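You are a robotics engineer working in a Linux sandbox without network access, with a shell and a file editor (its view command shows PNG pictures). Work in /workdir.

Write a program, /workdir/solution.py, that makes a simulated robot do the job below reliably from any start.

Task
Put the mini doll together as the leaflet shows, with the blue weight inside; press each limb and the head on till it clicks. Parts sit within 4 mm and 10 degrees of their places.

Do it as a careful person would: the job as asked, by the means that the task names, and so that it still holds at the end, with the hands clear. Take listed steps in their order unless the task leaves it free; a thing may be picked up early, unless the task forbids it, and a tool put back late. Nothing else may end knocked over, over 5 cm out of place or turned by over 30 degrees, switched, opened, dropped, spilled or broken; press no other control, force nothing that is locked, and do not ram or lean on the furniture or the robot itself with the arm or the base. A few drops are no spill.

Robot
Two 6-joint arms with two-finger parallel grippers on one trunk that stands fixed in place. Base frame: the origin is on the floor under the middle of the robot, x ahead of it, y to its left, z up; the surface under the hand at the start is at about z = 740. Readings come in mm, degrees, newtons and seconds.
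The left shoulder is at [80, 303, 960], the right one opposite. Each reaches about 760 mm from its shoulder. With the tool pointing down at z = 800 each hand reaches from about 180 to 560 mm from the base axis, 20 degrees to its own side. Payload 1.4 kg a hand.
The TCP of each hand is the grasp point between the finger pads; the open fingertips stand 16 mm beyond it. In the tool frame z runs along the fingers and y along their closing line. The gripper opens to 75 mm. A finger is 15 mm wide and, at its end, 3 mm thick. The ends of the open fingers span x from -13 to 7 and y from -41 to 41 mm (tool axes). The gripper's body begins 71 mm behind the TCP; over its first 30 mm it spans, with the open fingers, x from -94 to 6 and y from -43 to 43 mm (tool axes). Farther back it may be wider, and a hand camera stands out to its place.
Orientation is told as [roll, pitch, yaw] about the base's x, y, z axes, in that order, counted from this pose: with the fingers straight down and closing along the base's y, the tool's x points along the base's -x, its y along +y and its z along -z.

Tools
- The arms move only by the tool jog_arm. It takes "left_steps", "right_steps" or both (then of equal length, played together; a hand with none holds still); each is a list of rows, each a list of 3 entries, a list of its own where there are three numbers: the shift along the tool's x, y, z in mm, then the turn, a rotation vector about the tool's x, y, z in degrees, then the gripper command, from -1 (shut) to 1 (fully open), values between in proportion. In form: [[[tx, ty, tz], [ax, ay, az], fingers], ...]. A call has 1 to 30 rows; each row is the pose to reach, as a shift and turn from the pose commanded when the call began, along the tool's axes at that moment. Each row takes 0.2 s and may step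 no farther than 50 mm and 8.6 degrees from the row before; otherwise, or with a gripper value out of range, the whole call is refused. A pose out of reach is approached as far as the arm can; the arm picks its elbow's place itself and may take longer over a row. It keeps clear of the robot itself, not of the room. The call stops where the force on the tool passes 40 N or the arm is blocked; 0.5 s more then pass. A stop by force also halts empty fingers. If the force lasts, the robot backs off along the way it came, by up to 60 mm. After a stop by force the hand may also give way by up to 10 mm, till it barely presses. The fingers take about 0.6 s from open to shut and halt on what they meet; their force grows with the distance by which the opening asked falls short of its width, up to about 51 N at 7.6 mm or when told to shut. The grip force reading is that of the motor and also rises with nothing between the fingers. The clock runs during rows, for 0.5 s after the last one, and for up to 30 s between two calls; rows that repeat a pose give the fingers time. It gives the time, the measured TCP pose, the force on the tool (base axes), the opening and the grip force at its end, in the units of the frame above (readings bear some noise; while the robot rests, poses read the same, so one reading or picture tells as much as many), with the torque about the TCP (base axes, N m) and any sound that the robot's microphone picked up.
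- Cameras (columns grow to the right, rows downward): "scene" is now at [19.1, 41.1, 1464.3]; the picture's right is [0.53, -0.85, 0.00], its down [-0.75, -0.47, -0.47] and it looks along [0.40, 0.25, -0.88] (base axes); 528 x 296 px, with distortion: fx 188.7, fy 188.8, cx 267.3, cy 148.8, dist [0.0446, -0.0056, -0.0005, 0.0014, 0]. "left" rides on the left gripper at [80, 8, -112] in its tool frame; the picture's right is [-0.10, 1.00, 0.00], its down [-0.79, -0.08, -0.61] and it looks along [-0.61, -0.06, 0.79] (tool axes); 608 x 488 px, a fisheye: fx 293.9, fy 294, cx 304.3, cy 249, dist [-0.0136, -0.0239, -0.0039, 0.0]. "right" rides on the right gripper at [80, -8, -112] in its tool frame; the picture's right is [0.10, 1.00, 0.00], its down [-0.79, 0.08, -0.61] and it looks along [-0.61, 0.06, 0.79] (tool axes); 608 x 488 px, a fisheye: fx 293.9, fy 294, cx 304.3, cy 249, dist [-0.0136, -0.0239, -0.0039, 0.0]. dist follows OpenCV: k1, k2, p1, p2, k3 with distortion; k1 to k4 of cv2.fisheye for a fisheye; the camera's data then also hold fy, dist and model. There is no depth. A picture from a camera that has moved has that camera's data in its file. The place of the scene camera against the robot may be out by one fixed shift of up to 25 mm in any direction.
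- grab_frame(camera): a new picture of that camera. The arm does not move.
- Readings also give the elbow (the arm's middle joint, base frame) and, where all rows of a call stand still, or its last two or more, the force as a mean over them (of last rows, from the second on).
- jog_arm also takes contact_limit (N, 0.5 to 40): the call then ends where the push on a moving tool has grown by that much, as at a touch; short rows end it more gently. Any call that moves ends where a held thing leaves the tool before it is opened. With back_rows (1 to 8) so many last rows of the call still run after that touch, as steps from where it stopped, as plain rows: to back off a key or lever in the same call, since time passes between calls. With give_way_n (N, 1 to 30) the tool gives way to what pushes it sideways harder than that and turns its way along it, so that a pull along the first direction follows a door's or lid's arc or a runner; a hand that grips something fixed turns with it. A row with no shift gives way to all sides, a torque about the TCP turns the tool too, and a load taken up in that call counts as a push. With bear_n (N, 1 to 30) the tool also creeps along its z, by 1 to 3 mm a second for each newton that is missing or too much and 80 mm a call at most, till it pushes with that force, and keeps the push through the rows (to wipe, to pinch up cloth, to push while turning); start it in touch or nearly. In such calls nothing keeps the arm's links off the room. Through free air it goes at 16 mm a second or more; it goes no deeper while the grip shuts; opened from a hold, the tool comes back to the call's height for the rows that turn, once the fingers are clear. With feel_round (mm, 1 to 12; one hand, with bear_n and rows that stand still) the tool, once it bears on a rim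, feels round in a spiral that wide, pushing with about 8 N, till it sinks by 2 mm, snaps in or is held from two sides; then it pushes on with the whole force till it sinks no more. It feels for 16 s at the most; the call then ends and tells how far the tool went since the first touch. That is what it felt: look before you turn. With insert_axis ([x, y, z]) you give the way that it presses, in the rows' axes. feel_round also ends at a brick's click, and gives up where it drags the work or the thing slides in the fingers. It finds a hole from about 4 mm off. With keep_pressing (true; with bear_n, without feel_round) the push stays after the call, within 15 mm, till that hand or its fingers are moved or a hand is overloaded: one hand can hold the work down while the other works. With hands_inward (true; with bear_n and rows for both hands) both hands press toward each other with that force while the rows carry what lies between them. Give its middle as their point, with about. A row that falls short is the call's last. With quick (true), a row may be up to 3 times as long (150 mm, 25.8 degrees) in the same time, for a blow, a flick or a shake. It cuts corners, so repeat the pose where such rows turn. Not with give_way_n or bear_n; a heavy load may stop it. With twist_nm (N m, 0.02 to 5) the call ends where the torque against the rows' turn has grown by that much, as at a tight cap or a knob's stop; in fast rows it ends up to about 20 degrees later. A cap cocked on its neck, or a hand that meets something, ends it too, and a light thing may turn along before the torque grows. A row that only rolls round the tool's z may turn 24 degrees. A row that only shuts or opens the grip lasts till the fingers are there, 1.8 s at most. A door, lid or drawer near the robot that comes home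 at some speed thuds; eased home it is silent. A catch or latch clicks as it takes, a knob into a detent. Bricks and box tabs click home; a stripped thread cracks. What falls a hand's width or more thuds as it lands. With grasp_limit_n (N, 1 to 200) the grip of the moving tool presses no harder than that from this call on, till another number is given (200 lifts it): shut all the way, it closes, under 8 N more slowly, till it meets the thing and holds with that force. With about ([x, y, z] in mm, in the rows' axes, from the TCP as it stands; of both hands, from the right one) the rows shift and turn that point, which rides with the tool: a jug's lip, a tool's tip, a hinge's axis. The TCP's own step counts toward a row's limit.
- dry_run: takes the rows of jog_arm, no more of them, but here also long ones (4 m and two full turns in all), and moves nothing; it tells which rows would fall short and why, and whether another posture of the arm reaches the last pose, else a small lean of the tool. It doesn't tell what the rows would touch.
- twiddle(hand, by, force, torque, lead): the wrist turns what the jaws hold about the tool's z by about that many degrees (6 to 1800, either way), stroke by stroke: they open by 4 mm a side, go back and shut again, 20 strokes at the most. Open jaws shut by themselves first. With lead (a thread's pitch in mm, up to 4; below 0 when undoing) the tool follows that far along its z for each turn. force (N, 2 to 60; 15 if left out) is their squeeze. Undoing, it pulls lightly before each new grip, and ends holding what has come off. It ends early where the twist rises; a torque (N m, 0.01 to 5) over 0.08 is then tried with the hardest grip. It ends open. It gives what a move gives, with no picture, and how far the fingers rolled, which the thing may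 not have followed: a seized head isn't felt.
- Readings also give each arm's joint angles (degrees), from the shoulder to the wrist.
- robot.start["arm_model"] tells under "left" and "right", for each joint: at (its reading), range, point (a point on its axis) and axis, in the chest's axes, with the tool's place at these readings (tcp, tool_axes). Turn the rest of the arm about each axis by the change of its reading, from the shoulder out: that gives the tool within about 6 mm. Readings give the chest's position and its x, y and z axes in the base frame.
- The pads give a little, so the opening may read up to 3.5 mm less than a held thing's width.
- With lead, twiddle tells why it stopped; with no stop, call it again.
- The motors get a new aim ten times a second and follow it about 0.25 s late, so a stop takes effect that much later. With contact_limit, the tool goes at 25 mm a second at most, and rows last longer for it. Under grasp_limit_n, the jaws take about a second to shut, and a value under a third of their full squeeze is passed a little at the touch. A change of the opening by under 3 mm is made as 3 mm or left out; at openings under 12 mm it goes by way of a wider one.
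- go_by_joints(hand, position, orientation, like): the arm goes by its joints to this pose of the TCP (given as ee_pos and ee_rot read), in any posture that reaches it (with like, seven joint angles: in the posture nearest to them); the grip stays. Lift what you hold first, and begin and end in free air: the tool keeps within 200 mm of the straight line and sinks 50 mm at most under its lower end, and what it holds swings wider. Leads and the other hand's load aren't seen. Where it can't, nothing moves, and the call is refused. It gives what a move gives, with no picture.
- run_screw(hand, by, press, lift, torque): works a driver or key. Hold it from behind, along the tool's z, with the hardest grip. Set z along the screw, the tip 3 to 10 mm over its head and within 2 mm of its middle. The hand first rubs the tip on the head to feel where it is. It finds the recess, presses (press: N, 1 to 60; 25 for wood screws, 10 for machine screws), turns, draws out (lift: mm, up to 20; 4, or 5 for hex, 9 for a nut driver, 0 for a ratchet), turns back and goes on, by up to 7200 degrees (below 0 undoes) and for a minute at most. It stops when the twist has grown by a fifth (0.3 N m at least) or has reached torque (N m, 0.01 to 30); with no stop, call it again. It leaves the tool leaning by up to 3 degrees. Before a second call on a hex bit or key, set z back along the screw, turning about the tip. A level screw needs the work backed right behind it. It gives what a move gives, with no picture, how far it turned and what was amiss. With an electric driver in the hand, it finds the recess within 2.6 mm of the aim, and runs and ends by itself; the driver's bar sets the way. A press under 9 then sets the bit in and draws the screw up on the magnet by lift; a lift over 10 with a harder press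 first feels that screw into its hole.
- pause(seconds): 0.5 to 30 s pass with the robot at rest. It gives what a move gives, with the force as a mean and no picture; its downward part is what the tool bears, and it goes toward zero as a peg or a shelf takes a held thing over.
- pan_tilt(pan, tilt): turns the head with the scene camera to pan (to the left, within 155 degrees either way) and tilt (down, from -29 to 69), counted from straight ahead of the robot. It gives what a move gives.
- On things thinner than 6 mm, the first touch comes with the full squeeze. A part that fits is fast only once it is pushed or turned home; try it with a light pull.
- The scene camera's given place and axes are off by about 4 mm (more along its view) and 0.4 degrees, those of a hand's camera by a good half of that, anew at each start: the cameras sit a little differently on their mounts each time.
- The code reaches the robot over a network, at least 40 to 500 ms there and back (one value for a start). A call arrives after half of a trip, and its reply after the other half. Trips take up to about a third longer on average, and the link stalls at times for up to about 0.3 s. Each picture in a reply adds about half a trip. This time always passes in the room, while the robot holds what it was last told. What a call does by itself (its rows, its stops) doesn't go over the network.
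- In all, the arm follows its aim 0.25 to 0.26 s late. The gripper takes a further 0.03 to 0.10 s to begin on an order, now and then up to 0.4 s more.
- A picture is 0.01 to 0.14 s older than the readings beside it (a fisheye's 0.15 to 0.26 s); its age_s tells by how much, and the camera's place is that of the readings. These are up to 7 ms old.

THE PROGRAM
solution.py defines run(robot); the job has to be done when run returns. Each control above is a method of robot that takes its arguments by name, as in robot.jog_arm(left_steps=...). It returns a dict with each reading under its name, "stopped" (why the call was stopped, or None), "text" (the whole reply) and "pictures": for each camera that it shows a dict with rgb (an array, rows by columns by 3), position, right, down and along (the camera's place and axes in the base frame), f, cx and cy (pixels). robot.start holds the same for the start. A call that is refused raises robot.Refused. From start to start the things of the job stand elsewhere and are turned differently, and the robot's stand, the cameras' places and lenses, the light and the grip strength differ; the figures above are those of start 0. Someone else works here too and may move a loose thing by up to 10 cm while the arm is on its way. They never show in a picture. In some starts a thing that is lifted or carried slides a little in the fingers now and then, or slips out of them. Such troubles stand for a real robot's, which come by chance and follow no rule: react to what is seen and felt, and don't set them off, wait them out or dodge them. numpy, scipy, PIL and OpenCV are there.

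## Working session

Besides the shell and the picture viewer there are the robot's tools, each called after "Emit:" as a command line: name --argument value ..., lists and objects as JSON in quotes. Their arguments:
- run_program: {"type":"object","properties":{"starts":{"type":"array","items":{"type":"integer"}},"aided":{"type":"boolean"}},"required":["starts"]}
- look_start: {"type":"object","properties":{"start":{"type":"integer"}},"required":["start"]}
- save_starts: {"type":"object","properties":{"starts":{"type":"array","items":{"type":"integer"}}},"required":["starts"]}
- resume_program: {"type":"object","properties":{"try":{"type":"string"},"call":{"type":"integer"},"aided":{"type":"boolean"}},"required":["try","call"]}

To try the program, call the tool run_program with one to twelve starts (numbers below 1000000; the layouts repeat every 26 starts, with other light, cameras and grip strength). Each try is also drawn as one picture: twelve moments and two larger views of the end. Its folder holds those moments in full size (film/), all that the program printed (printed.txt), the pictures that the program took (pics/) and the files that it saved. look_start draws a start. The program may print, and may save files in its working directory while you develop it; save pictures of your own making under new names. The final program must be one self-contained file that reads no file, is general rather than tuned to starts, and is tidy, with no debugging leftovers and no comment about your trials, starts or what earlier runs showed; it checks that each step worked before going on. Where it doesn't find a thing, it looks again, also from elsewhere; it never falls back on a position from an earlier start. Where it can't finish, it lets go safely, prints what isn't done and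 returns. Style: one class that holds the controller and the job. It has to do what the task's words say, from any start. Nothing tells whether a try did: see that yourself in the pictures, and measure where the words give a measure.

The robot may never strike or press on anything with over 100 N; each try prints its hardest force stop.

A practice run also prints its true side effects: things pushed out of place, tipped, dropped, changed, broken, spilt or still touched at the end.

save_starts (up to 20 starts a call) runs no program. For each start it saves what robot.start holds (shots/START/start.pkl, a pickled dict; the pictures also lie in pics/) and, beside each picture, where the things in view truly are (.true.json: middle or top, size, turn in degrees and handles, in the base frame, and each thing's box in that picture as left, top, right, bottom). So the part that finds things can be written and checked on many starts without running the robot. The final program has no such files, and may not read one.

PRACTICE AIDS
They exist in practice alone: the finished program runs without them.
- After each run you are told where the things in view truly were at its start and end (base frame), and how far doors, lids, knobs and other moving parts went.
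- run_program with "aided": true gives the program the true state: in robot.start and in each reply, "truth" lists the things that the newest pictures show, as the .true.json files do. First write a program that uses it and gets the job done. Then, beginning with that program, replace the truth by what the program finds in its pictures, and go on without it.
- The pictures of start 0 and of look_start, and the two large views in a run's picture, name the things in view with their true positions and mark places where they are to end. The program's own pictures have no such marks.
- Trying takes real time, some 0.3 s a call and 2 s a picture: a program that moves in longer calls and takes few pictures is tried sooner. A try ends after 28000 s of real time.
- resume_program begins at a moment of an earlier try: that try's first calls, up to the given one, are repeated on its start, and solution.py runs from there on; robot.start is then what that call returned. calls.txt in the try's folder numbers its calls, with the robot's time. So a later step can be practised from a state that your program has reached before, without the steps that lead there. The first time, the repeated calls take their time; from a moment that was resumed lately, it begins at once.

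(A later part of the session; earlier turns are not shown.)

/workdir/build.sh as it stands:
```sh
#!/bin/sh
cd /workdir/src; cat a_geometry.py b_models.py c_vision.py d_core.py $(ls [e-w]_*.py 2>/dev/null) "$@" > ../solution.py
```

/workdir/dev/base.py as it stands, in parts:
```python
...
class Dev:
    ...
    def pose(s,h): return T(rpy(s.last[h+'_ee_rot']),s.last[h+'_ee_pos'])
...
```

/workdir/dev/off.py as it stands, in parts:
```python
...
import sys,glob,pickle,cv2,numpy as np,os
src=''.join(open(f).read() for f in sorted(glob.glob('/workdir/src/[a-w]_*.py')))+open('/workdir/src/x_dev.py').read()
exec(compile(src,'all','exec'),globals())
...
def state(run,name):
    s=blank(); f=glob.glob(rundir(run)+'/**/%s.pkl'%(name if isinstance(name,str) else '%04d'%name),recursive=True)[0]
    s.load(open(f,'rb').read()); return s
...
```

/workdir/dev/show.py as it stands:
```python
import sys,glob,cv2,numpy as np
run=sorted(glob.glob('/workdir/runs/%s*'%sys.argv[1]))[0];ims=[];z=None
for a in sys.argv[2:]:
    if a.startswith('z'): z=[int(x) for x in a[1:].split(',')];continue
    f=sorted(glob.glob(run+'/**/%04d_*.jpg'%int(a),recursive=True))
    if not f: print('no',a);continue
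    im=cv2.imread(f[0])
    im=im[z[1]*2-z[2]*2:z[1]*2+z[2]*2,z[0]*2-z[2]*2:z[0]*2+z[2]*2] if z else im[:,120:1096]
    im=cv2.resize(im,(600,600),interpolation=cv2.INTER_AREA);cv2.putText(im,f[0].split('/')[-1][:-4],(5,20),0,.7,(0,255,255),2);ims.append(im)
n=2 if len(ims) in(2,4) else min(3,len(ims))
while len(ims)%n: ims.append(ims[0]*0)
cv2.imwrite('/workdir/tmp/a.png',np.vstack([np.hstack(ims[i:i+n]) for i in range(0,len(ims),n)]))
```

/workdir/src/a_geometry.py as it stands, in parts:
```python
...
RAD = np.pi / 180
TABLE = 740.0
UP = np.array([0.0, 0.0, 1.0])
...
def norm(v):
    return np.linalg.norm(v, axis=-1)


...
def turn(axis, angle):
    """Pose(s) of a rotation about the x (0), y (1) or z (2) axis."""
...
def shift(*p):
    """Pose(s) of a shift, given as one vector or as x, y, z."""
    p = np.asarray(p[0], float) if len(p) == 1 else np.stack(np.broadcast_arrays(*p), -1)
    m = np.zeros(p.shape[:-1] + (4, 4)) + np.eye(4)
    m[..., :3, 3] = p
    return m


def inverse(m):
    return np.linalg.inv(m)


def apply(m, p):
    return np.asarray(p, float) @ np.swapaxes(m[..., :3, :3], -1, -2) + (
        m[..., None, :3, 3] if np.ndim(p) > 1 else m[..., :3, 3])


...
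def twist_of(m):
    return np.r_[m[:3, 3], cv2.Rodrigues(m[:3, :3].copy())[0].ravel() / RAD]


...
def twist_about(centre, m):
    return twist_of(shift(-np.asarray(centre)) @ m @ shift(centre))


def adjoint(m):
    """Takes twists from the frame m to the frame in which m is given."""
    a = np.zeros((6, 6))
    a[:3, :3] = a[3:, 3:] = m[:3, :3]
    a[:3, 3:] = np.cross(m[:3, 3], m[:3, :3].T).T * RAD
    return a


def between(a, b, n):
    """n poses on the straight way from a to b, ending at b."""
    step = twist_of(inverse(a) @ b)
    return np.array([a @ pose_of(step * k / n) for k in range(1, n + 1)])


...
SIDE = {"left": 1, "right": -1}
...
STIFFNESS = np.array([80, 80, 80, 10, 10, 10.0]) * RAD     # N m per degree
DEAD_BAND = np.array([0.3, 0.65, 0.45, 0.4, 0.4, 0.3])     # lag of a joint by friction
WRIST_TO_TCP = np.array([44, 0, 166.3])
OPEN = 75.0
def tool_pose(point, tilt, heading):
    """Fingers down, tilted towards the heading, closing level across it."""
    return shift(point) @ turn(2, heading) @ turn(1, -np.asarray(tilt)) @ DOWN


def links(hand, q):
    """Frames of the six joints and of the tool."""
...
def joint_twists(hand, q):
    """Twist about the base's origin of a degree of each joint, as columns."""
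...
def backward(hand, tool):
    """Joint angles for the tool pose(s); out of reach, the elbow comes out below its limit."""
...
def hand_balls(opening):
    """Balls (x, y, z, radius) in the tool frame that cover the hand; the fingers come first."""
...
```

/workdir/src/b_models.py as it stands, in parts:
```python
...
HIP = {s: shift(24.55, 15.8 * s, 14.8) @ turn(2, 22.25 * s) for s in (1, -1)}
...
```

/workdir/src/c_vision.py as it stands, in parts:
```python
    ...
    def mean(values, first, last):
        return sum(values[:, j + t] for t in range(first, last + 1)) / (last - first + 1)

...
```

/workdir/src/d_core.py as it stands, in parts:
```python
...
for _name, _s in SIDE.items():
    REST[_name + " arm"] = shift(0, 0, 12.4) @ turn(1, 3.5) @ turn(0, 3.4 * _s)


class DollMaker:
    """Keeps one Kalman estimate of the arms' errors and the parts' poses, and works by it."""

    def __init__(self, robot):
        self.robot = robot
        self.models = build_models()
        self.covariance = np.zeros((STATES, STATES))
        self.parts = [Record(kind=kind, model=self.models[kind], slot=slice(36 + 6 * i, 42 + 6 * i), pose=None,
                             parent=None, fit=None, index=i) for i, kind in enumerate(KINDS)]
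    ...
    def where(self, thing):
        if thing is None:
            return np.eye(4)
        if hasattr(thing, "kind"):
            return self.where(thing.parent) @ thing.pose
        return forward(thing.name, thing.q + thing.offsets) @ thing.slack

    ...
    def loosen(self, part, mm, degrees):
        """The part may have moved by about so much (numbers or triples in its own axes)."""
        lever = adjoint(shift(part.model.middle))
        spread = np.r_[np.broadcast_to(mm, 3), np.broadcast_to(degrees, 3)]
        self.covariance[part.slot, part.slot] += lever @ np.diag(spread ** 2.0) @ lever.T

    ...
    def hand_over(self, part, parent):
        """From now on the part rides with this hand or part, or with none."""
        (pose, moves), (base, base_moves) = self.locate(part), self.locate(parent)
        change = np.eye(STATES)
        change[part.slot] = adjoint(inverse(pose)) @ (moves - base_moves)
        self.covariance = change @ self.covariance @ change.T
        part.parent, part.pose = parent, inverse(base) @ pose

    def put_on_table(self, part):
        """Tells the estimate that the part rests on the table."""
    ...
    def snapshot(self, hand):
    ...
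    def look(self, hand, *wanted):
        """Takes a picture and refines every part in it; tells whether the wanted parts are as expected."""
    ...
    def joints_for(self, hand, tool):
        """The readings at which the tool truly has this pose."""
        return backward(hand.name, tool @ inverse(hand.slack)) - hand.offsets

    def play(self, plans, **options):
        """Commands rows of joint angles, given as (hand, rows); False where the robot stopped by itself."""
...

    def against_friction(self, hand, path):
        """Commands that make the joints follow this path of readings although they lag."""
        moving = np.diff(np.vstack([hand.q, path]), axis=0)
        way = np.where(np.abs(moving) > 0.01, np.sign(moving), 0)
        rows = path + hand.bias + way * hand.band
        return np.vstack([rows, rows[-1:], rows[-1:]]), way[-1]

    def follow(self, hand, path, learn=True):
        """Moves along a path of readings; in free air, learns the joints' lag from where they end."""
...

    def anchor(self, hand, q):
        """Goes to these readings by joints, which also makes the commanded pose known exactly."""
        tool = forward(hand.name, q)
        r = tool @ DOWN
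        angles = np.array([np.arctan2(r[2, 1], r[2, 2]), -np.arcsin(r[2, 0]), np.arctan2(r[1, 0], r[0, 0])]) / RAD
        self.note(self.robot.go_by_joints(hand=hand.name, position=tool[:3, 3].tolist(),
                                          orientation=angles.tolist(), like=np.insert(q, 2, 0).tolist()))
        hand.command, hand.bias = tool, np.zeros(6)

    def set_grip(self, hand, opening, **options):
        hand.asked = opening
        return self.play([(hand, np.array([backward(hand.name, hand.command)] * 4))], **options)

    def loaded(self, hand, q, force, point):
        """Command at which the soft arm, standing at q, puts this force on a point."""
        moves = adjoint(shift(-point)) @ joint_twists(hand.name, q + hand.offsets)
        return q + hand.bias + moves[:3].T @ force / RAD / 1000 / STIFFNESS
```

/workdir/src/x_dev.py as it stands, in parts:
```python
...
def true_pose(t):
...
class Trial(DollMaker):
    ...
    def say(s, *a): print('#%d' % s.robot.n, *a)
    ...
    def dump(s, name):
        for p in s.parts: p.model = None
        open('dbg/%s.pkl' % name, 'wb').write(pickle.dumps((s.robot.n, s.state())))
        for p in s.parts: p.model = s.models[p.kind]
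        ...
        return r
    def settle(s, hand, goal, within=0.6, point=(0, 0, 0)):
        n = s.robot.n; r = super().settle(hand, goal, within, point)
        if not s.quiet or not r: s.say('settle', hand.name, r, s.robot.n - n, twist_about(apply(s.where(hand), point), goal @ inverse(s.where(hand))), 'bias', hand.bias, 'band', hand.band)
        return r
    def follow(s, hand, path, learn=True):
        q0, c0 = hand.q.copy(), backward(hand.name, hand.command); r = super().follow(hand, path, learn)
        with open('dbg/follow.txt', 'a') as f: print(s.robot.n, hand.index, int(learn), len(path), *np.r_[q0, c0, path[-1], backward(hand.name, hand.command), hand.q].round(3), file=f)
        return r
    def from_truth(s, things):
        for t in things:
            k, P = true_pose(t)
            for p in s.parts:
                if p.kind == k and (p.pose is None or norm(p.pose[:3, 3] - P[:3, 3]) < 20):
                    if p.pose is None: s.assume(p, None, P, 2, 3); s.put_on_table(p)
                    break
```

```bash
cd /workdir; python3 - <<'E'
import numpy as np,glob
np.set_printoptions(precision=2,suppress=True,linewidth=240,formatter={'float':lambda x:'%5.2f'%x})
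D=np.loadtxt(glob.glob('runs/016*/**/log.txt',recursive=True)[0])
a,c0,c,q,j=[D[:,2+6*i:8+6*i] for i in range(5)]
for k in range(6):
    m=D[:,0]==k; e=(c-q)[m]; print(k,e.mean(0),e.std(0),np.abs(q-a)[m].mean(0))
E
```

```text
0 [-0.02 -0.11 -0.15 -0.05 -0.08  0.01] [ 0.04  0.18  0.23  0.18  0.08  0.09] [ 0.50  0.80  1.06  1.01  0.42  0.57]
1 [ 0.01 -0.16 -0.20  0.07 -0.01  0.03] [ 0.09  0.15  0.25  0.20  0.13  0.11] [ 1.02  0.55  0.87  0.69  0.56  0.78]
2 [-0.01 -0.14 -0.10  0.09 -0.04 -0.02] [ 0.06  0.11  0.18  0.17  0.10  0.06] [ 0.76  0.81  1.10  0.52  0.76  0.81]
3 [ 0.01 -0.18 -0.07 -0.04  0.01  0.01] [ 0.04  0.09  0.14  0.19  0.12  0.08] [ 0.61  0.58  0.68  0.86  0.55  0.65]
4 [ 0.03 -0.23 -0.01 -0.04 -0.02  0.01] [ 0.08  0.17  0.19  0.23  0.14  0.12] [ 0.67  0.67  0.66  0.85  0.69  0.54]
5 [ 0.04 -0.09 -0.00 -0.07  0.04  0.03] [ 0.14  0.35  0.19  0.24  0.08  0.18] [ 0.39  0.09  0.88  0.83  0.73  0.44]
```

```bash
cd /workdir; python3 - <<'E'
import numpy as np,glob,cv2
D=np.vstack([np.loadtxt(glob.glob('runs/016*/**/log.txt',recursive=True)[0])])
a,c0,c,q,j=[D[:,2+6*i:8+6*i] for i in range(5)]
q=(q+j)/2
im=np.full((600,1200,3),255,np.uint8)
for i,k in enumerate((1,2,3,4)):
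    for x,y in zip(c[:,k]-c[:,k].mean(),q[:,k]-c[:,k].mean()):
        cv2.circle(im,(int(150+300*i+x*110),int(300-y*200)),2,(0,0,0),-1)
cv2.imwrite('tmp/a.png',im)
E
```

```text
(no output)
```

View /workdir/tmp/a.png

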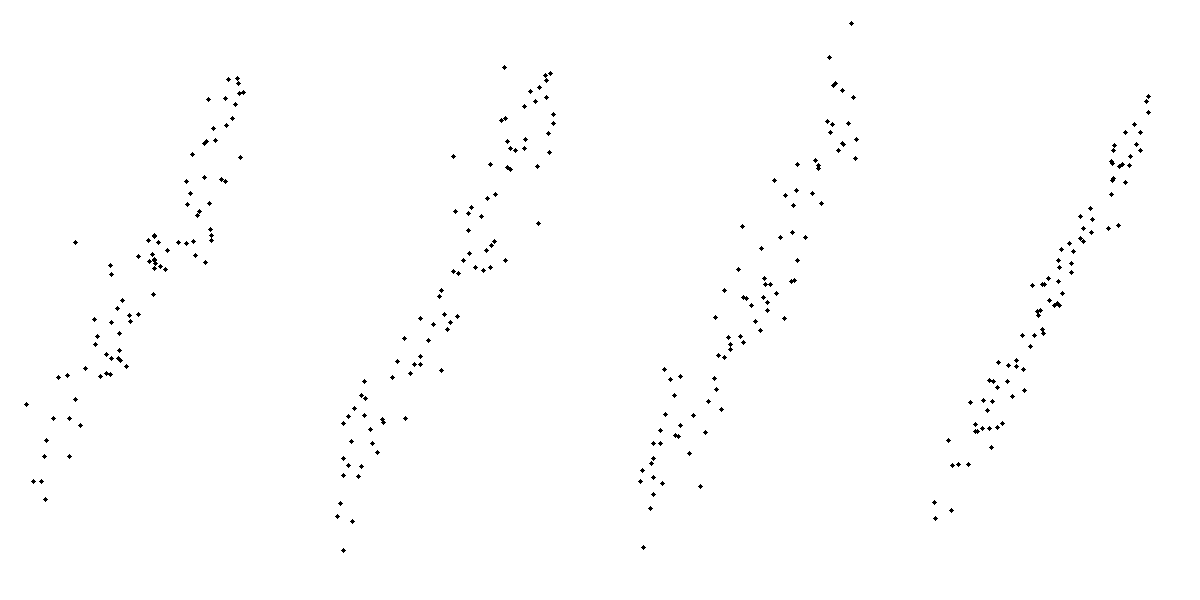

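```bash
cd /workdir; cat > dev/t3.py <<'E'
import sys; sys.path.insert(0,'/workdir/dev')
from off import *
for f in sorted(glob.glob('/workdir/runs/*/**/follow.txt',recursive=True)):
    D=np.loadtxt(f); out=[]
    D=D[(D[:,2]==1)&(D[:,3]>2)]
    q0,c0,t,c1,q1=[D[:,4+6*i:10+6*i] for i in range(5)]
    lev=[]
    for r,q in zip(D,q1):
        n=('left','right')[int(r[1])]; F=links(n,q); J=joint_twists(n,q)
        pts=[(F[1][:3,3]+F[2][:3,3])/2,(F[2][:3,3]+F[3][:3,3])/2,F[3][:3,3],apply(F[-1],(-40,0,-130))]; m=[1.,.9,.5,1.1]; first=[2,3,3,6]
        tau=np.zeros(6)
        for p,mm,k in zip(pts,m,first): tau[:k]+=((adjoint(shift(-p))@J)[2]/RAD*mm*9.81/1000)[:k]
        lev.append(tau)
    lev=np.array(lev); e=c1-q1; w=np.sign(t-q0); ok=np.abs(t-q0)>1.5
    print(f.split('/')[3],len(D))
    for j in range(6):
        m=ok[:,j]&(np.abs(e[:,j])<1.7); A=np.c_[w[m,j],w[m,j]*np.abs(lev[m,j]),np.ones(m.sum())]
        x=np.linalg.lstsq(np.vstack([A,[0,.05,0]]),np.r_[e[m,j],0],rcond=None)[0]
        print('  ',j+1,x,'res %.2f'%np.std(e[m,j]-A@x),'tau',np.percentile(np.abs(lev[m,j]),[0,50,100]),m.sum())
E
python3 dev/t3.py
```

```text
010_start13 26
   1 [0.21 0.   0.02] res 0.13 tau [0. 0. 0.] 15
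   2 [0.38 0.04 0.07] res 0.38 tau [ 4.62  8.5  11.64] 26
   3 [ 0.65 -0.04 -0.18] res 0.31 tau [2.95 5.18 5.37] 25
   4 [0.16 0.6  0.01] res 0.33 tau [0.16 0.41 0.83] 25
   5 [ 0.59 -0.78 -0.  ] res 0.15 tau [0.   0.05 0.27] 12
   6 [ 0.4   0.02 -0.01] res 0.19 tau [0. 0. 0.] 15
012_start13 3
numpy/_core/_methods.py:222: RuntimeWarning: Degrees of freedom <= 0 for slice
  ret = _var(a, axis=axis, dtype=dtype, out=out, ddof=ddof,
numpy/_core/_methods.py:180: RuntimeWarning: invalid value encountered in divide
  arrmean = um.true_divide(arrmean, div, out=arrmean,
numpy/_core/_methods.py:214: RuntimeWarning: invalid value encountered in scalar divide
  ret = ret.dtype.type(ret / rcount)
Traceback (most recent call last):
  File "/workdir/dev/t3.py", line 19, in <module>
    print('  ',j+1,x,'res %.2f'%np.std(e[m,j]-A@x),'tau',np.percentile(np.abs(lev[m,j]),[0,50,100]),m.sum())
                                                         ~~~~~~~~~~~~~^^^^^^^^^^^^^^^^^^^^^^^^^^^^^
IndexError: index -1 is out of bounds for axis 0 with size 0
```

```bash
cd /workdir; python3 - <<'E'
p='src/d_core.py'; t=open(p).read()
i=t.index("    def against_friction"); j=t.index("    def anchor")
t=t[:i]+'''    def follow(self, hand, path, learn=True, extra=0.0):
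        """Moves along a path of readings, leading each joint by its friction; in free air, learns the lag."""
        moving = np.diff(np.vstack([hand.q, path]), axis=0)
        way = np.where(np.abs(moving) > 0.01, np.sign(moving), 0)
        band = hand.band + [0, 0.5 * abs(np.sin(path[-1, 1] * RAD)), 0, 0, 0, 0]
        rows = path + hand.bias + way * (band + extra)
        done = self.play([(hand, np.vstack([rows, rows[-1:], rows[-1:]]))])
        if done and learn:
            short = np.clip(path[-1] - hand.q, -0.5, 0.5) * np.abs(way[-1])
            hand.bias = np.clip(hand.bias + 0.15 * short, -0.6, 0.6)
            hand.band = np.clip(hand.band + 0.08 * way[-1] * short, 0.1, 1.0)
        return done

    def slide(self, hand, *goals, step=12.0, learn=True):
        """Moves the tool in straight lines through these poses."""
        poses = [self.where(hand)]
        for goal in goals:
            way = twist_of(inverse(poses[-1]) @ goal)
            poses += list(between(poses[-1], goal, int(max(norm(way[:3]), 3 * norm(way[3:])) / step) + 1))
        return self.follow(hand, self.joints_for(hand, np.array(poses[1:])), learn)

    def settle(self, hand, goal, within, point=(0, 0, 0), loose=None, tries=14):
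        """Nudges the tool till this point of it is within so much of the goal, less strictly along loose."""
        weights = np.diag([1, 1, 1, 0.35, 0.35, 0.35])
        if loose is not None:
            weights[:3, :3] -= 0.6 * np.outer(loose, loose)
        extra, last = np.zeros(6), np.zeros(6)
        for _ in range(tries):
            tool = self.where(hand)
            centre = apply(tool, point)
            miss = weights @ twist_about(centre, goal @ inverse(tool))
            if norm(miss) < within:
                return True
            moves = weights @ adjoint(shift(-centre)) @ joint_twists(hand.name, hand.q + hand.offsets)
            scatter = (norm(moves.T) * SCATTER) ** 2
            best = np.inf
            for used in JOINT_SETS:
                trial = np.zeros(6)
                trial[used] = np.linalg.lstsq(moves[:, used], miss, rcond=1e-3)[0]
                cost = norm(miss - moves @ trial) ** 2 + 0.25 * scatter[used].sum()
                if cost < best:
                    best, step = cost, trial
            before, extra = hand.q, extra * (step * last > 0)
            if not self.follow(hand, before + step * np.array([[0.3], [0.7], [1]]), False, extra - 0.1):
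                break
            last = step
            extra = np.clip(extra + np.sign(step) * (before + step - hand.q), -0.2, 0.6)
        return False

'''+t[j:]
t=t.replace("class DollMaker:","SCATTER = np.array([0.08, 0.15, 0.25, 0.25, 0.12, 0.1])    # of a joint's rest after a small move\nJOINT_SETS = [np.flatnonzero(k >> np.arange(6) & 1) for k in range(1, 64)]\n\n\nclass DollMaker:").replace("3.4 * _s)\n\n\nSCATTER","3.4 * _s)\nSCATTER")
open(p,'w').write(t)
p='src/a_geometry.py'; t=open(p).read()
t=t.replace("[0.3, 0.65, 0.45, 0.4, 0.4, 0.3]","[0.25, 0.5, 0.45, 0.35, 0.42, 0.33]"); open(p,'w').write(t)
p='src/x_dev.py'; t=open(p).read()
t=t.replace("""def settle(s, hand, goal, within=0.6, point=(0, 0, 0)):
        n = s.robot.n; r = super().settle(hand, goal, within, point)""","""def settle(s, hand, goal, within=0.6, point=(0, 0, 0), *a, **kw):
        n = s.robot.n; r = super().settle(hand, goal, within, point, *a, **kw)""")
t=t.replace("def follow(s, hand, path, learn=True):","def follow(s, hand, path, learn=True, extra=0.):").replace("super().follow(hand, path, learn)","super().follow(hand, path, learn, extra)")
open(p,'w').write(t)
E
cat > src/e9.py <<'E'


def run(robot):
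    s = Trial(robot); L, R = s.hands
    s.from_truth(robot.start['truth'])
    home = {h.name: backward(h.name, tool_pose((330, 300 * SIDE[h.name], 980), 15, -25 * SIDE[h.name])) for h in s.hands}
    def jm(h, q):
        n = int(np.abs(q - h.q).max() / 6) + 1; s.follow(h, np.linspace(h.q, q, n + 1)[1:])
    for h in s.hands: s.anchor(h, home[h.name])
    for h in s.hands:
        g = SIDE[h.name]
        for p, t, a in (((400, 180 * g, 930), 10, -25 * g), ((440, 60 * g, 900), 20, -35 * g)):
            jm(h, s.joints_for(h, tool_pose(p, t, a))); s.snapshot(h); s.from_truth(s.robot.truth); s.look(h)
        jm(h, home[h.name])
    def up(M, d): return shift(0, 0, d) @ M
    def see(h, part):
        if not s.look(h, part):
            if part.parent is None:
                for t in s.robot.truth:
                    k, P = true_pose(t)
                    if k == part.kind and 15 < norm(P[:3, 3] - s.where(part)[:3, 3]) < 120: print('moved', t); raise SystemExit
    def pick(h, part, G, opening=OPEN):
        h.asked = opening
        jm(h, s.joints_for(h, up(s.where(part) @ G, 100))); see(h, part)
        s.slide(h, up(s.where(part) @ G, 30)); see(h, part)
        s.slide(h, s.where(part) @ G, step=6); s.look(h, part); s.settle(h, s.where(part) @ G, 1)
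        s.set_grip(h, 0); s.hand_over(part, h); s.loosen(part, 1.5, 4); s.look(h, part)
        s.say('gripped', part.kind, h.opening, twist_of(G @ part.pose))
    torso = s.torso
    G = tool_pose((0, 0, 48), 30, -22.25 + 90)
    print(s.joints_for(L, s.where(torso) @ G))
    pick(L, torso, G); s.slide(L, up(s.where(L), 50))
    site = shift(490, -30, TABLE) @ turn(2, 215 + 22.25)
    M = site @ inverse(torso.pose); print(s.joints_for(L, M))
    jm(L, s.joints_for(L, up(M, 50))); s.slide(L, up(M, 6)); s.look(L, torso); M = site @ inverse(torso.pose); s.settle(L, up(M, 4), 1); s.slide(L, up(M, -2), learn=False)
    qL = L.q.copy(); base = s.where(torso)[:3, 3]
    s.play([(L, np.array([s.loaded(L, qL, -UP * x, base) for x in (1, 2, 3, 4, 5, 6, 6)]))]); s.loosen(torso, .5, 1); s.put_on_table(torso); s.look(L, torso)
    s.say('torso at', twist_of(s.where(torso)), L.force, L.q - qL); qL = L.q.copy()
    leg = min(s.parts[3:5], key=lambda p: p.pose[1, 3])
    pick(R, leg, tool_pose((42, 0, 5.5), 40, 180), 50); s.slide(R, up(s.where(R), 60)); s.look(R, leg); s.say('in hand', twist_of(leg.pose))
    def limb_goal(d, z=0): return s.where(torso) @ HIP[-1] @ shift(d, 0, z) @ inverse(leg.pose)
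    def rel(): return twist_of(inverse(s.where(torso) @ HIP[-1]) @ s.where(leg))
    def both(): s.look(R, torso, leg); s.look(L, torso, leg); s.say('seen', rel())
    jm(R, s.joints_for(R, limb_goal(60, 50))); both()
    s.slide(R, limb_goal(22, 25)); both()
    s.slide(R, limb_goal(14, 2), step=5); both()
    tip = leg.pose[:3, 3]; seat = s.where(torso) @ HIP[-1]; ax = -seat[:3, 0]; pt = seat[:3, 3]
    s.settle(R, limb_goal(9.5, .3), .7, tip, ax); both()
    s.dump('ready')
    for d in (7, 5):
        s.slide(R, limb_goal(d), step=1, learn=False); s.say('d', d, rel(), R.force)
    both(); qR = s.joints_for(R, limb_goal(3)); f0 = 0
    def push(fs): return s.play([(R, np.array([s.loaded(R, qR, ax * x, pt) for x in fs])), (L, np.array([s.loaded(L, qL, -ax * x, pt) + s.loaded(L, qL, -UP * (6 + .2 * x), base) - qL - L.bias for x in fs]))])
    click = False
    for f in (1, 2, 3, 5, 7, 9, 11):
        ok = push(np.r_[np.linspace(f0, f, 5)[1:], f]); f0 = f; click = 'click' in s.sounds
        s.say('f', f, rel(), R.force, L.force, 'dqL', L.q - qL, 'dqR', R.q - qR)
        if f in (3, 7, 11) or click: s.loosen(leg, .5, 1); s.loosen(torso, .5, 1); both()
        if not ok or click: break
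    for f in (14, 17, 20, 24):
        if not ok or click or rel()[0] > 6: break
        ok = push(np.r_[np.linspace(f0, f, 5)[1:], f, f, np.linspace(f, f0, 5)[1:], f0]); click = 'click' in s.sounds
        s.say('f', f, rel(), R.force, L.force, 'dqL', L.q - qL, 'dqR', R.q - qR); s.loosen(leg, .5, 1); s.loosen(torso, .5, 1); both()
    if ok: push(np.linspace(f0, 0, 10))
    both()
    s.set_grip(R, 45); s.hand_over(leg, torso); s.loosen(leg, 1, 3); both()
    s.slide(R, up(s.where(R), 80)); both()
    s.play([(L, np.linspace(backward('left', L.command), qL, 6))])
    s.slide(L, up(s.where(L), 20)); s.loosen(leg, 1, 3); both(); s.slide(L, up(s.where(L), -20))
    s.set_grip(L, OPEN); s.hand_over(torso, None); s.slide(L, up(s.where(L), 80)); s.loosen(torso, 1, 2); both()
    print([t for t in s.robot.truth if t['name'][-3:] in ('leg', 'rso')]); s.dump('end')
E
sed -i 's/raise SystemExit/raise RuntimeError("moved")/' src/e9.py; ./build.sh x_dev.py e9.py
```

```text
(no output)
```

Emit:
run_program --starts '[13]' --aided true

```text
start 13: the program ran to its end; ended at 133 s after 99 calls; force stops 0; side effects: none; picture: runs/017_start13/film.png
truly, at the start (base frame, mm): mini doll torso middle [491.0, 185.0, 788.0], turned 13.0 degrees; body weight middle [683.0, -12.0, 781.0], turned 3.0 degrees; mini doll leg middle [511.0, 100.0, 758.0], turned -18.0 degrees; mini doll leg middle [472.0, -202.0, 758.0], turned 7.0 degrees; mini doll arm middle [627.0, 139.0, 750.0], turned 150.0 degrees; mini doll arm middle [666.0, -172.0, 750.0], turned -169.0 degrees; mini doll head middle [676.0, -291.0, 774.0], turned 17.0 degrees
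truly, at the end (base frame, mm): mini doll torso middle [489.0, -30.0, 788.0], turned -34.0 degrees; body weight middle [683.0, -12.0, 781.0], turned 3.0 degrees; mini doll leg middle [511.0, 100.0, 758.0], turned -18.0 degrees; mini doll leg middle [420.0, -75.0, 758.0], turned 34.0 degrees; mini doll arm middle [627.0, 139.0, 750.0], turned 150.0 degrees; mini doll arm middle [666.0, -172.0, 750.0], turned -169.0 degrees; mini doll head middle [676.0, -291.0, 774.0], turned 17.0 degrees; magnetic soother middle [686.0, -74.0, 748.0], turned -96.0 degrees; leaflet middle [878.0, -186.0, 873.0], turned -92.0 degrees
dqR [ 0.01 -0.78  0.85  1.27  0.36  0.45]
#79 f 2 [11.06  0.39 -2.12 -0.12 -0.91 -1.03] [-4.3 -1.3  0.2] [2.1 0.5 6. ] dqL [-0.11 -0.09  0.21 -0.15 -0.27  0.94] dqR [ 0.07 -0.73  0.76  1.2   0.49  0.5 ]
#80 STOPPED stopped in row 4 (left hand): the arm was blocked (hand on the other arm); the commanded pose is now the measured one
#80 f 3 [15.24 -1.79 -3.89 -0.8  -1.45 -1.61] [-0.9  0.9  0.6] [0.3 0.5 0.4] dqL [-0.29 -0.14  0.12 -0.74  0.05  1.09] dqR [-0.04 -0.7   0.79  1.25  0.46  0.57]
#81 look right False !torso:0.67/20/1 head:0.81/123/0 leg:0.76/104/0 leg:0.80/148/0 lefta:0.77/161/0 sooth:0.84/50/0
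#82 look left True torso:0.77/468/0 weigh:0.94/206/21 leg:0.68/238/13 sooth:0.59/67/0
#82 seen [15.48 -0.19 -2.12 -0.31 -0.45 -1.72]
#83 look right False !torso:0.80/25/0 head:0.78/120/0 leg:0.74/104/0 leg:0.83/150/0 lefta:0.72/161/0 sooth:0.85/50/0
#84 look left True torso:0.76/464/0 weigh:0.97/205/3 leg:0.70/245/1 sooth:0.64/65/0
#84 seen [15.45 -0.07 -2.09 -0.19 -0.6  -1.6 ]
#86 look right True torso:0.76/150/0 head:0.81/120/0 !leg:0.40/39/0 leg:0.84/213/1 lefta:0.73/161/0 sooth:0.85/50/0
#87 look left True torso:0.74/466/0 weigh:0.97/205/0 leg:0.50/222/1 sooth:0.72/65/0
#87 seen [15.46 -0.12 -2.14 -0.51 -0.2  -1.49]
#89 look right True torso:0.83/289/0 head:0.75/159/0 weigh:0.98/46/0 leg:0.89/168/0 leg:0.95/241/3 lefta:0.90/150/0 sooth:0.84/53/0
#90 look left True torso:0.80/464/0 weigh:0.98/205/0 leg:0.75/409/1 sooth:0.71/65/0
#90 seen [15.46 -0.17 -2.   -0.54 -0.23 -1.43]
#93 look right False torso:0.82/309/3 head:0.73/156/0 weigh:0.98/46/0 leg:0.85/169/0 !leg:0.01/257/0 lefta:0.89/150/0 sooth:0.82/53/0
#94 look left False torso:0.80/460/0 weigh:0.95/201/1 !leg:0.18/404/2 sooth:0.67/67/0
#94 seen [15.44 -0.16 -1.97 -0.52 -0.24 -1.41]
#98 look right True torso:0.83/409/5 head:0.74/158/0 weigh:0.96/68/0 leg:0.93/180/3 leg:0.96/231/16 lefta:0.88/152/1 sooth:0.82/53/0
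#99 look left True torso:0.81/704/11 weigh:0.98/174/1 leg:0.98/214/0 leg:0.90/285/4 lefta:0.76/133/0 right:0.94/153/0
#99 seen [12.83  3.22 -1.74 -0.   -0.   -1.15]
[{'name': 'mini doll torso', 'centre': [489.0, -30.0, 788.0], 'size': [58.0, 50.0, 96.0], 'yaw': -34.0, 'tilt': 0, 'foot_top_z': [740.0, 836.0]}, {'name': 'mini doll leg', 'centre': [511.0, 100.0, 758.0], 'size': [36.0, 27.0, 82.0], 'yaw': -18.0, 'tilt': 90, 'foot_top_z': [740.0, 776.0]}, {'name': 'mini doll leg', 'centre': [420.0, -75.0, 758.0], 'size': [36.0, 27.0, 82.0], 'yaw': 34.0, 'tilt': 90, 'foot_top_z': [740.0, 775.0]}]
```

```bash
cd /workdir; cat runs/017*/printed.txt | sed -e 's/ weigh:[^ ]*//; s/ head:[^ ]*//; s/ sooth:[^ ]*//; s/ lefta:[^ ]*//; s/ right:[^ ]*//; s/bias.*//' | cut -c1-200 | tail -n +5 | head -90
```

```text
[ 16.41  34.08 108.46   7.31  93.18   5.65]
#18 look left True torso:0.86/628/1 leg:0.91/197/2
#20 look left True torso:0.85/792/1 leg:0.84/219/0
#22 look left True torso:0.87/587/1 leg:0.68/161/0
#23 settle left True 1 [ 0.01 -0.41  0.39 -0.06 -0.07 -0.09] 
#25 look left True torso:0.81/473/3 !weigh:0.69/21/0 leg:0.70/212/12
#25 gripped torso 48.0 [ 3.36 -0.83  1.65  0.46  0.42 -0.21]
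[ 36.11  54.09  72.17  25.26  80.19 -17.18]
#29 look left True torso:0.77/475/0 leg:0.58/133/2
#33 settle left True 4 [-0.14 -0.3   0.75 -0.32 -0.52 -0.23] 
#36 look left True torso:0.76/474/0 leg:0.55/133/4
#36 torso at [ 490.31  -32.36  740.14    0.07   -0.12 -123.15] [-0.4  0.8  6.4] [ 0.03  0.03  0.13  0.04  0.08 -0.01]
#38 look right True torso:0.71/400/2 leg:0.76/98/1 leg:0.94/262/1
#40 look right True torso:0.76/435/3 leg:0.77/97/0 leg:0.87/277/4
#42 look right True torso:0.69/484/1 leg:0.68/92/0 leg:0.76/247/3
#44 settle right True 2 [-0.15  0.66  0.05  0.97  0.24  0.61] 
#46 look right True torso:0.70/485/7 leg:0.63/78/0 leg:0.71/178/0
#46 gripped leg 25.6 [ 1.   -1.78  0.13 -0.52  0.    0.25]
#48 look right True torso:0.76/417/4 leg:0.90/87/0 leg:0.83/204/0
#48 in hand [-27.97   1.84  30.83 168.68  -0.16 -61.54]
#50 look right False !torso:0.15/69/0 leg:0.87/111/13 leg:0.83/129/0
#51 look left True torso:0.75/476/1 leg:0.88/256/11
#51 seen [57.87  3.39 46.61  0.47 -0.53 -0.4 ]
#53 look right True torso:0.55/75/0 leg:0.87/122/0 leg:0.82/131/0
#54 look left True torso:0.77/459/0 leg:0.83/278/2
#54 seen [21.26 -1.44 24.86  0.1  -0.33  0.23]
#56 look right False !weigh:0.98/23/0 leg:0.68/100/6 leg:0.78/150/0
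#57 look left True torso:0.74/466/0 leg:0.70/249/1
#57 seen [15.02 -1.17 -0.12 -0.04 -0.3   0.32]
#71 settle right False 14 [ 1.38  0.61  0.2  -1.07  0.99 -0.11] 
#72 look right False !torso:0.97/18/0 leg:0.75/111/0 leg:0.83/175/0
#73 look left True torso:0.74/463/0 leg:0.66/225/2
#73 seen [10.67 -0.54  0.38 -0.31  1.41  0.02]
#74 d 7 [12.62 -1.26 -2.47 -0.07 -0.67 -0.22] [-2.7 -1.9  2.1]
#75 d 5 [12.78  0.76 -2.37 -0.13 -1.38 -0.55] [-3.5 -1.5  1.6]
#76 look right False !torso:0.81/24/0 leg:0.74/99/1 leg:0.80/156/1
#77 look left True torso:0.74/475/0 leg:0.68/245/8
#77 seen [14.24  0.48 -2.15 -0.16 -1.35 -0.7 ]
#78 f 1 [12.33  0.6  -2.25 -0.19 -1.1  -0.81] [-3.1 -2.   1.5] [1.5 1.6 5.3] dqL [-0.14 -0.07  0.2  -0.15 -0.28  0.74] dqR [ 0.01 -0.78  0.85  1.27  0.36  0.45]
#79 f 2 [11.06  0.39 -2.12 -0.12 -0.91 -1.03] [-4.3 -1.3  0.2] [2.1 0.5 6. ] dqL [-0.11 -0.09  0.21 -0.15 -0.27  0.94] dqR [ 0.07 -0.73  0.76  1.2   0.49  0.5 ]
#80 STOPPED stopped in row 4 (left hand): the arm was blocked (hand on the other arm); the commanded pose is now the measured one
#80 f 3 [15.24 -1.79 -3.89 -0.8  -1.45 -1.61] [-0.9  0.9  0.6] [0.3 0.5 0.4] dqL [-0.29 -0.14  0.12 -0.74  0.05  1.09] dqR [-0.04 -0.7   0.79  1.25  0.46  0.57]
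#81 look right False !torso:0.67/20/1 leg:0.76/104/0 leg:0.80/148/0
#82 look left True torso:0.77/468/0 leg:0.68/238/13
#82 seen [15.48 -0.19 -2.12 -0.31 -0.45 -1.72]
#83 look right False !torso:0.80/25/0 leg:0.74/104/0 leg:0.83/150/0
#84 look left True torso:0.76/464/0 leg:0.70/245/1
#84 seen [15.45 -0.07 -2.09 -0.19 -0.6  -1.6 ]
#86 look right True torso:0.76/150/0 !leg:0.40/39/0 leg:0.84/213/1
#87 look left True torso:0.74/466/0 leg:0.50/222/1
#87 seen [15.46 -0.12 -2.14 -0.51 -0.2  -1.49]
#89 look right True torso:0.83/289/0 leg:0.89/168/0 leg:0.95/241/3
#90 look left True torso:0.80/464/0 leg:0.75/409/1
#90 seen [15.46 -0.17 -2.   -0.54 -0.23 -1.43]
#93 look right False torso:0.82/309/3 leg:0.85/169/0 !leg:0.01/257/0
#94 look left False torso:0.80/460/0 !leg:0.18/404/2
#94 seen [15.44 -0.16 -1.97 -0.52 -0.24 -1.41]
#98 look right True torso:0.83/409/5 leg:0.93/180/3 leg:0.96/231/16
#99 look left True torso:0.81/704/11 leg:0.98/214/0 leg:0.90/285/4
#99 seen [12.83  3.22 -1.74 -0.   -0.   -1.15]
[{'name': 'mini doll torso', 'centre': [489.0, -30.0, 788.0], 'size': [58.0, 50.0, 96.0], 'yaw': -34.0, 'tilt': 0, 'foot_top_z': [740.0, 836.0]}, {'name': 'mini doll leg', 'centre': [511.0, 100.0, 758
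```

```bash
cd /workdir; python3 dev/show.py 017 54 57 73 77 76 90; python3 - <<'E'
import sys; sys.path.insert(0,'/workdir/dev')
from off import *
s=state('017',77); L,R=s.hands
a=hand_balls(L.opening); b=hand_balls(R.opening)
A=apply(s.where(L),a[:,:3]); B=apply(s.where(R),b[:,:3]); D=norm(A[:,None]-B)-a[:,3,None]-b[:,3]
for k in np.argsort(D.ravel())[:4]:
    i,j=np.unravel_index(k,D.shape); print(D[i,j],a[i],b[j])
print((B[:,2]-b[:,3]).min(), L.q, R.q)
E
```

```text
2.161418929467253 [ -8. -32. -80.  16.] [-86.   21.7 -62.   10. ]
5.131344017422194 [-48.  -34.9 -65.   12. ] [-86.  -21.7 -62.   10. ]
5.665088541289315 [-32. -32. -80.  16.] [-86.   21.7 -62.   10. ]
7.1676636710140755 [-26.  -34.9 -65.   12. ] [-86.   21.7 -62.   10. ]
745.0222892513709 [ 36.28  53.78  72.48  24.92  79.52 -17.11] [ 31.15  31.91 127.19 -18.25  86.16  -3.61]
```

View /workdir/tmp/a.png

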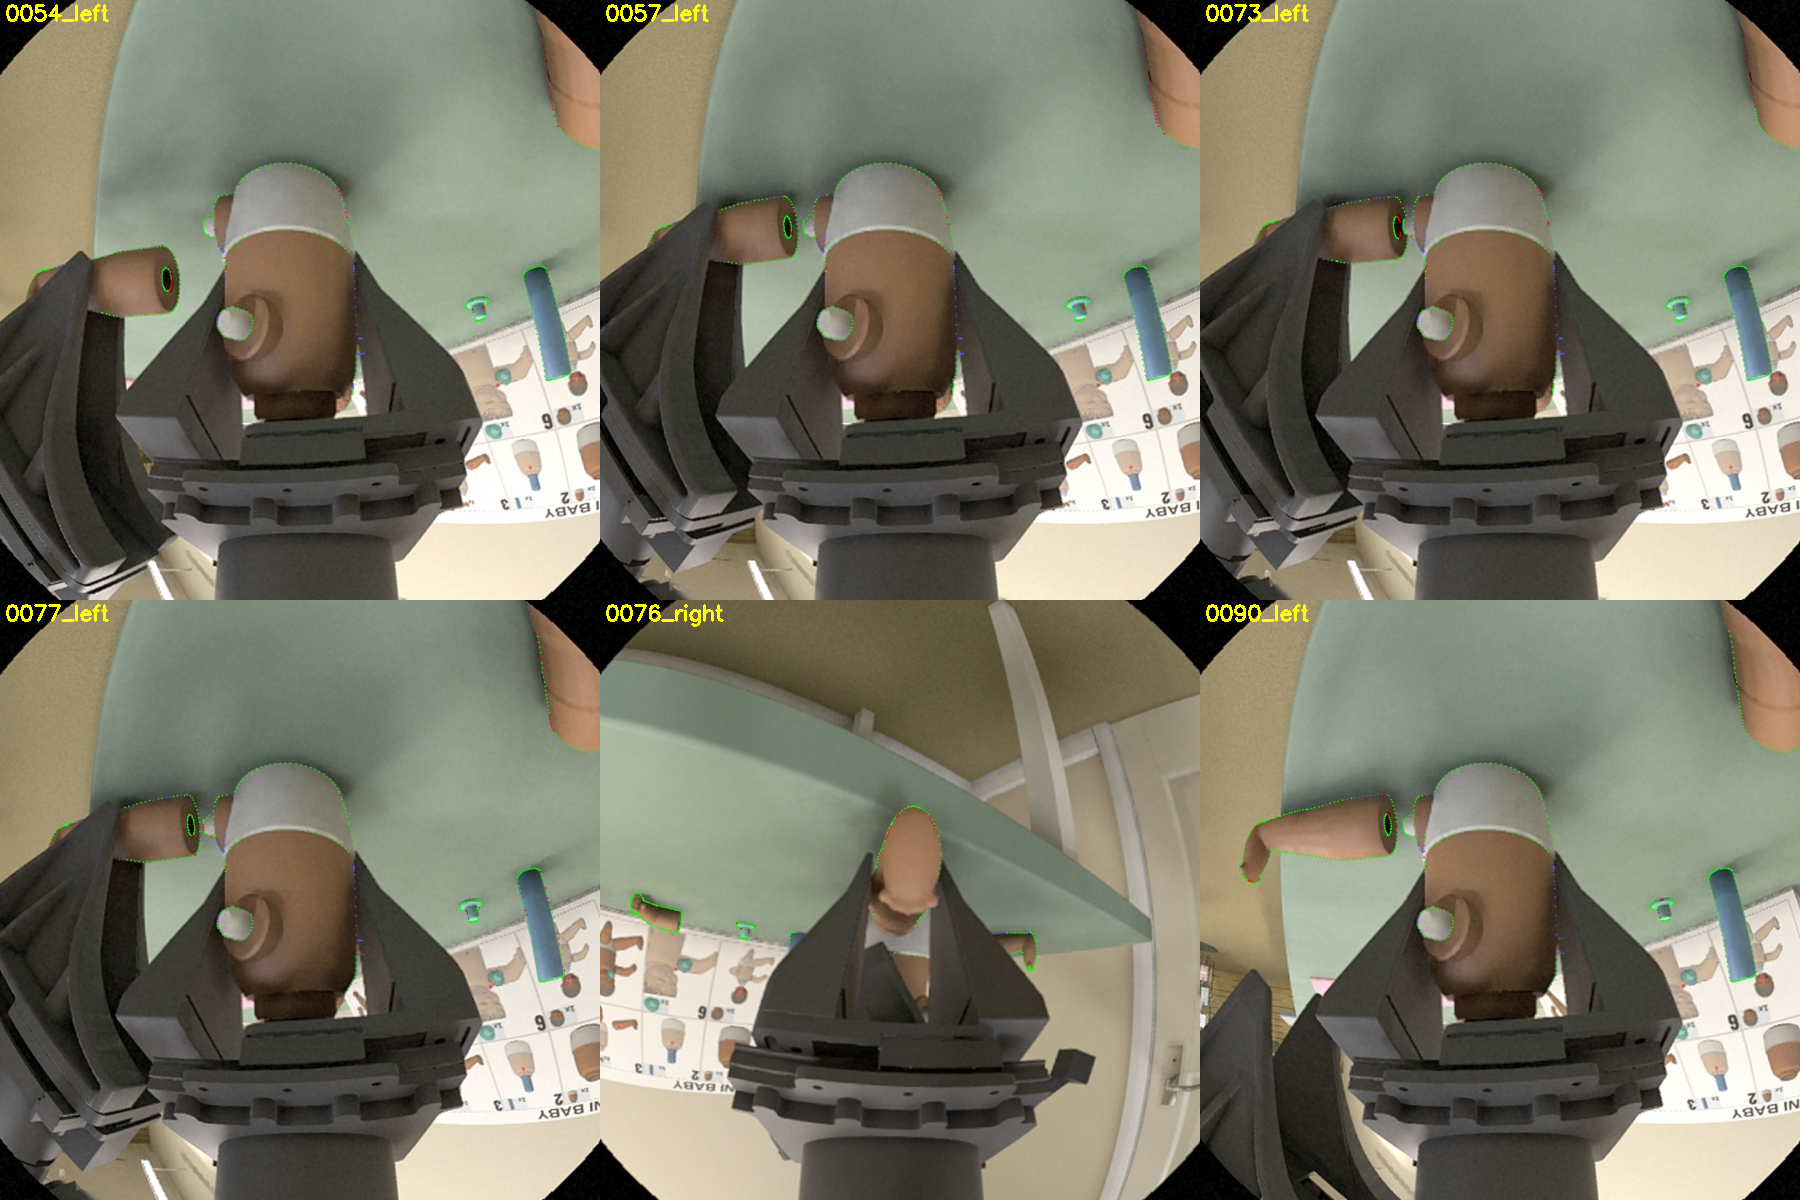

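```bash
cd /workdir; ls; ls src dev runs; wc -l src/*; cat build.sh
```

```text
build.sh
dbg
dev
pics
runs
shots
solution.py
src
start0
tmp
dev:
ba.py
base.py
e1.py
e2.py
e3.py
e4.py
e5.py
e6.py
eng.py
off.py
sf2.py
shapefit.py
shapes.py
show.py
t1.py
t2.py
t3.py
vis.py

runs:
002_start1
004_start3
005_start0
006_start16
006_start2
007_start16
008_start0
009_start13
010_start13
011_start13
012_start13
013_start13
014_start13
014_start39
014_start65
015_start13
016_start13
017_start13

src:
a_geometry.py
b_models.py
c_vision.py
d_core.py
e7.py
e8.py
e9.py
x_dev.py
  187 src/a_geometry.py
  173 src/b_models.py
  208 src/c_vision.py
  303 src/d_core.py
   63 src/e7.py
   17 src/e8.py
   71 src/e9.py
   78 src/x_dev.py
 1100 total
#!/bin/sh
cd /workdir/src; cat a_geometry.py b_models.py c_vision.py d_core.py $(ls [e-w]_*.py 2>/dev/null) "$@" > ../solution.py
```

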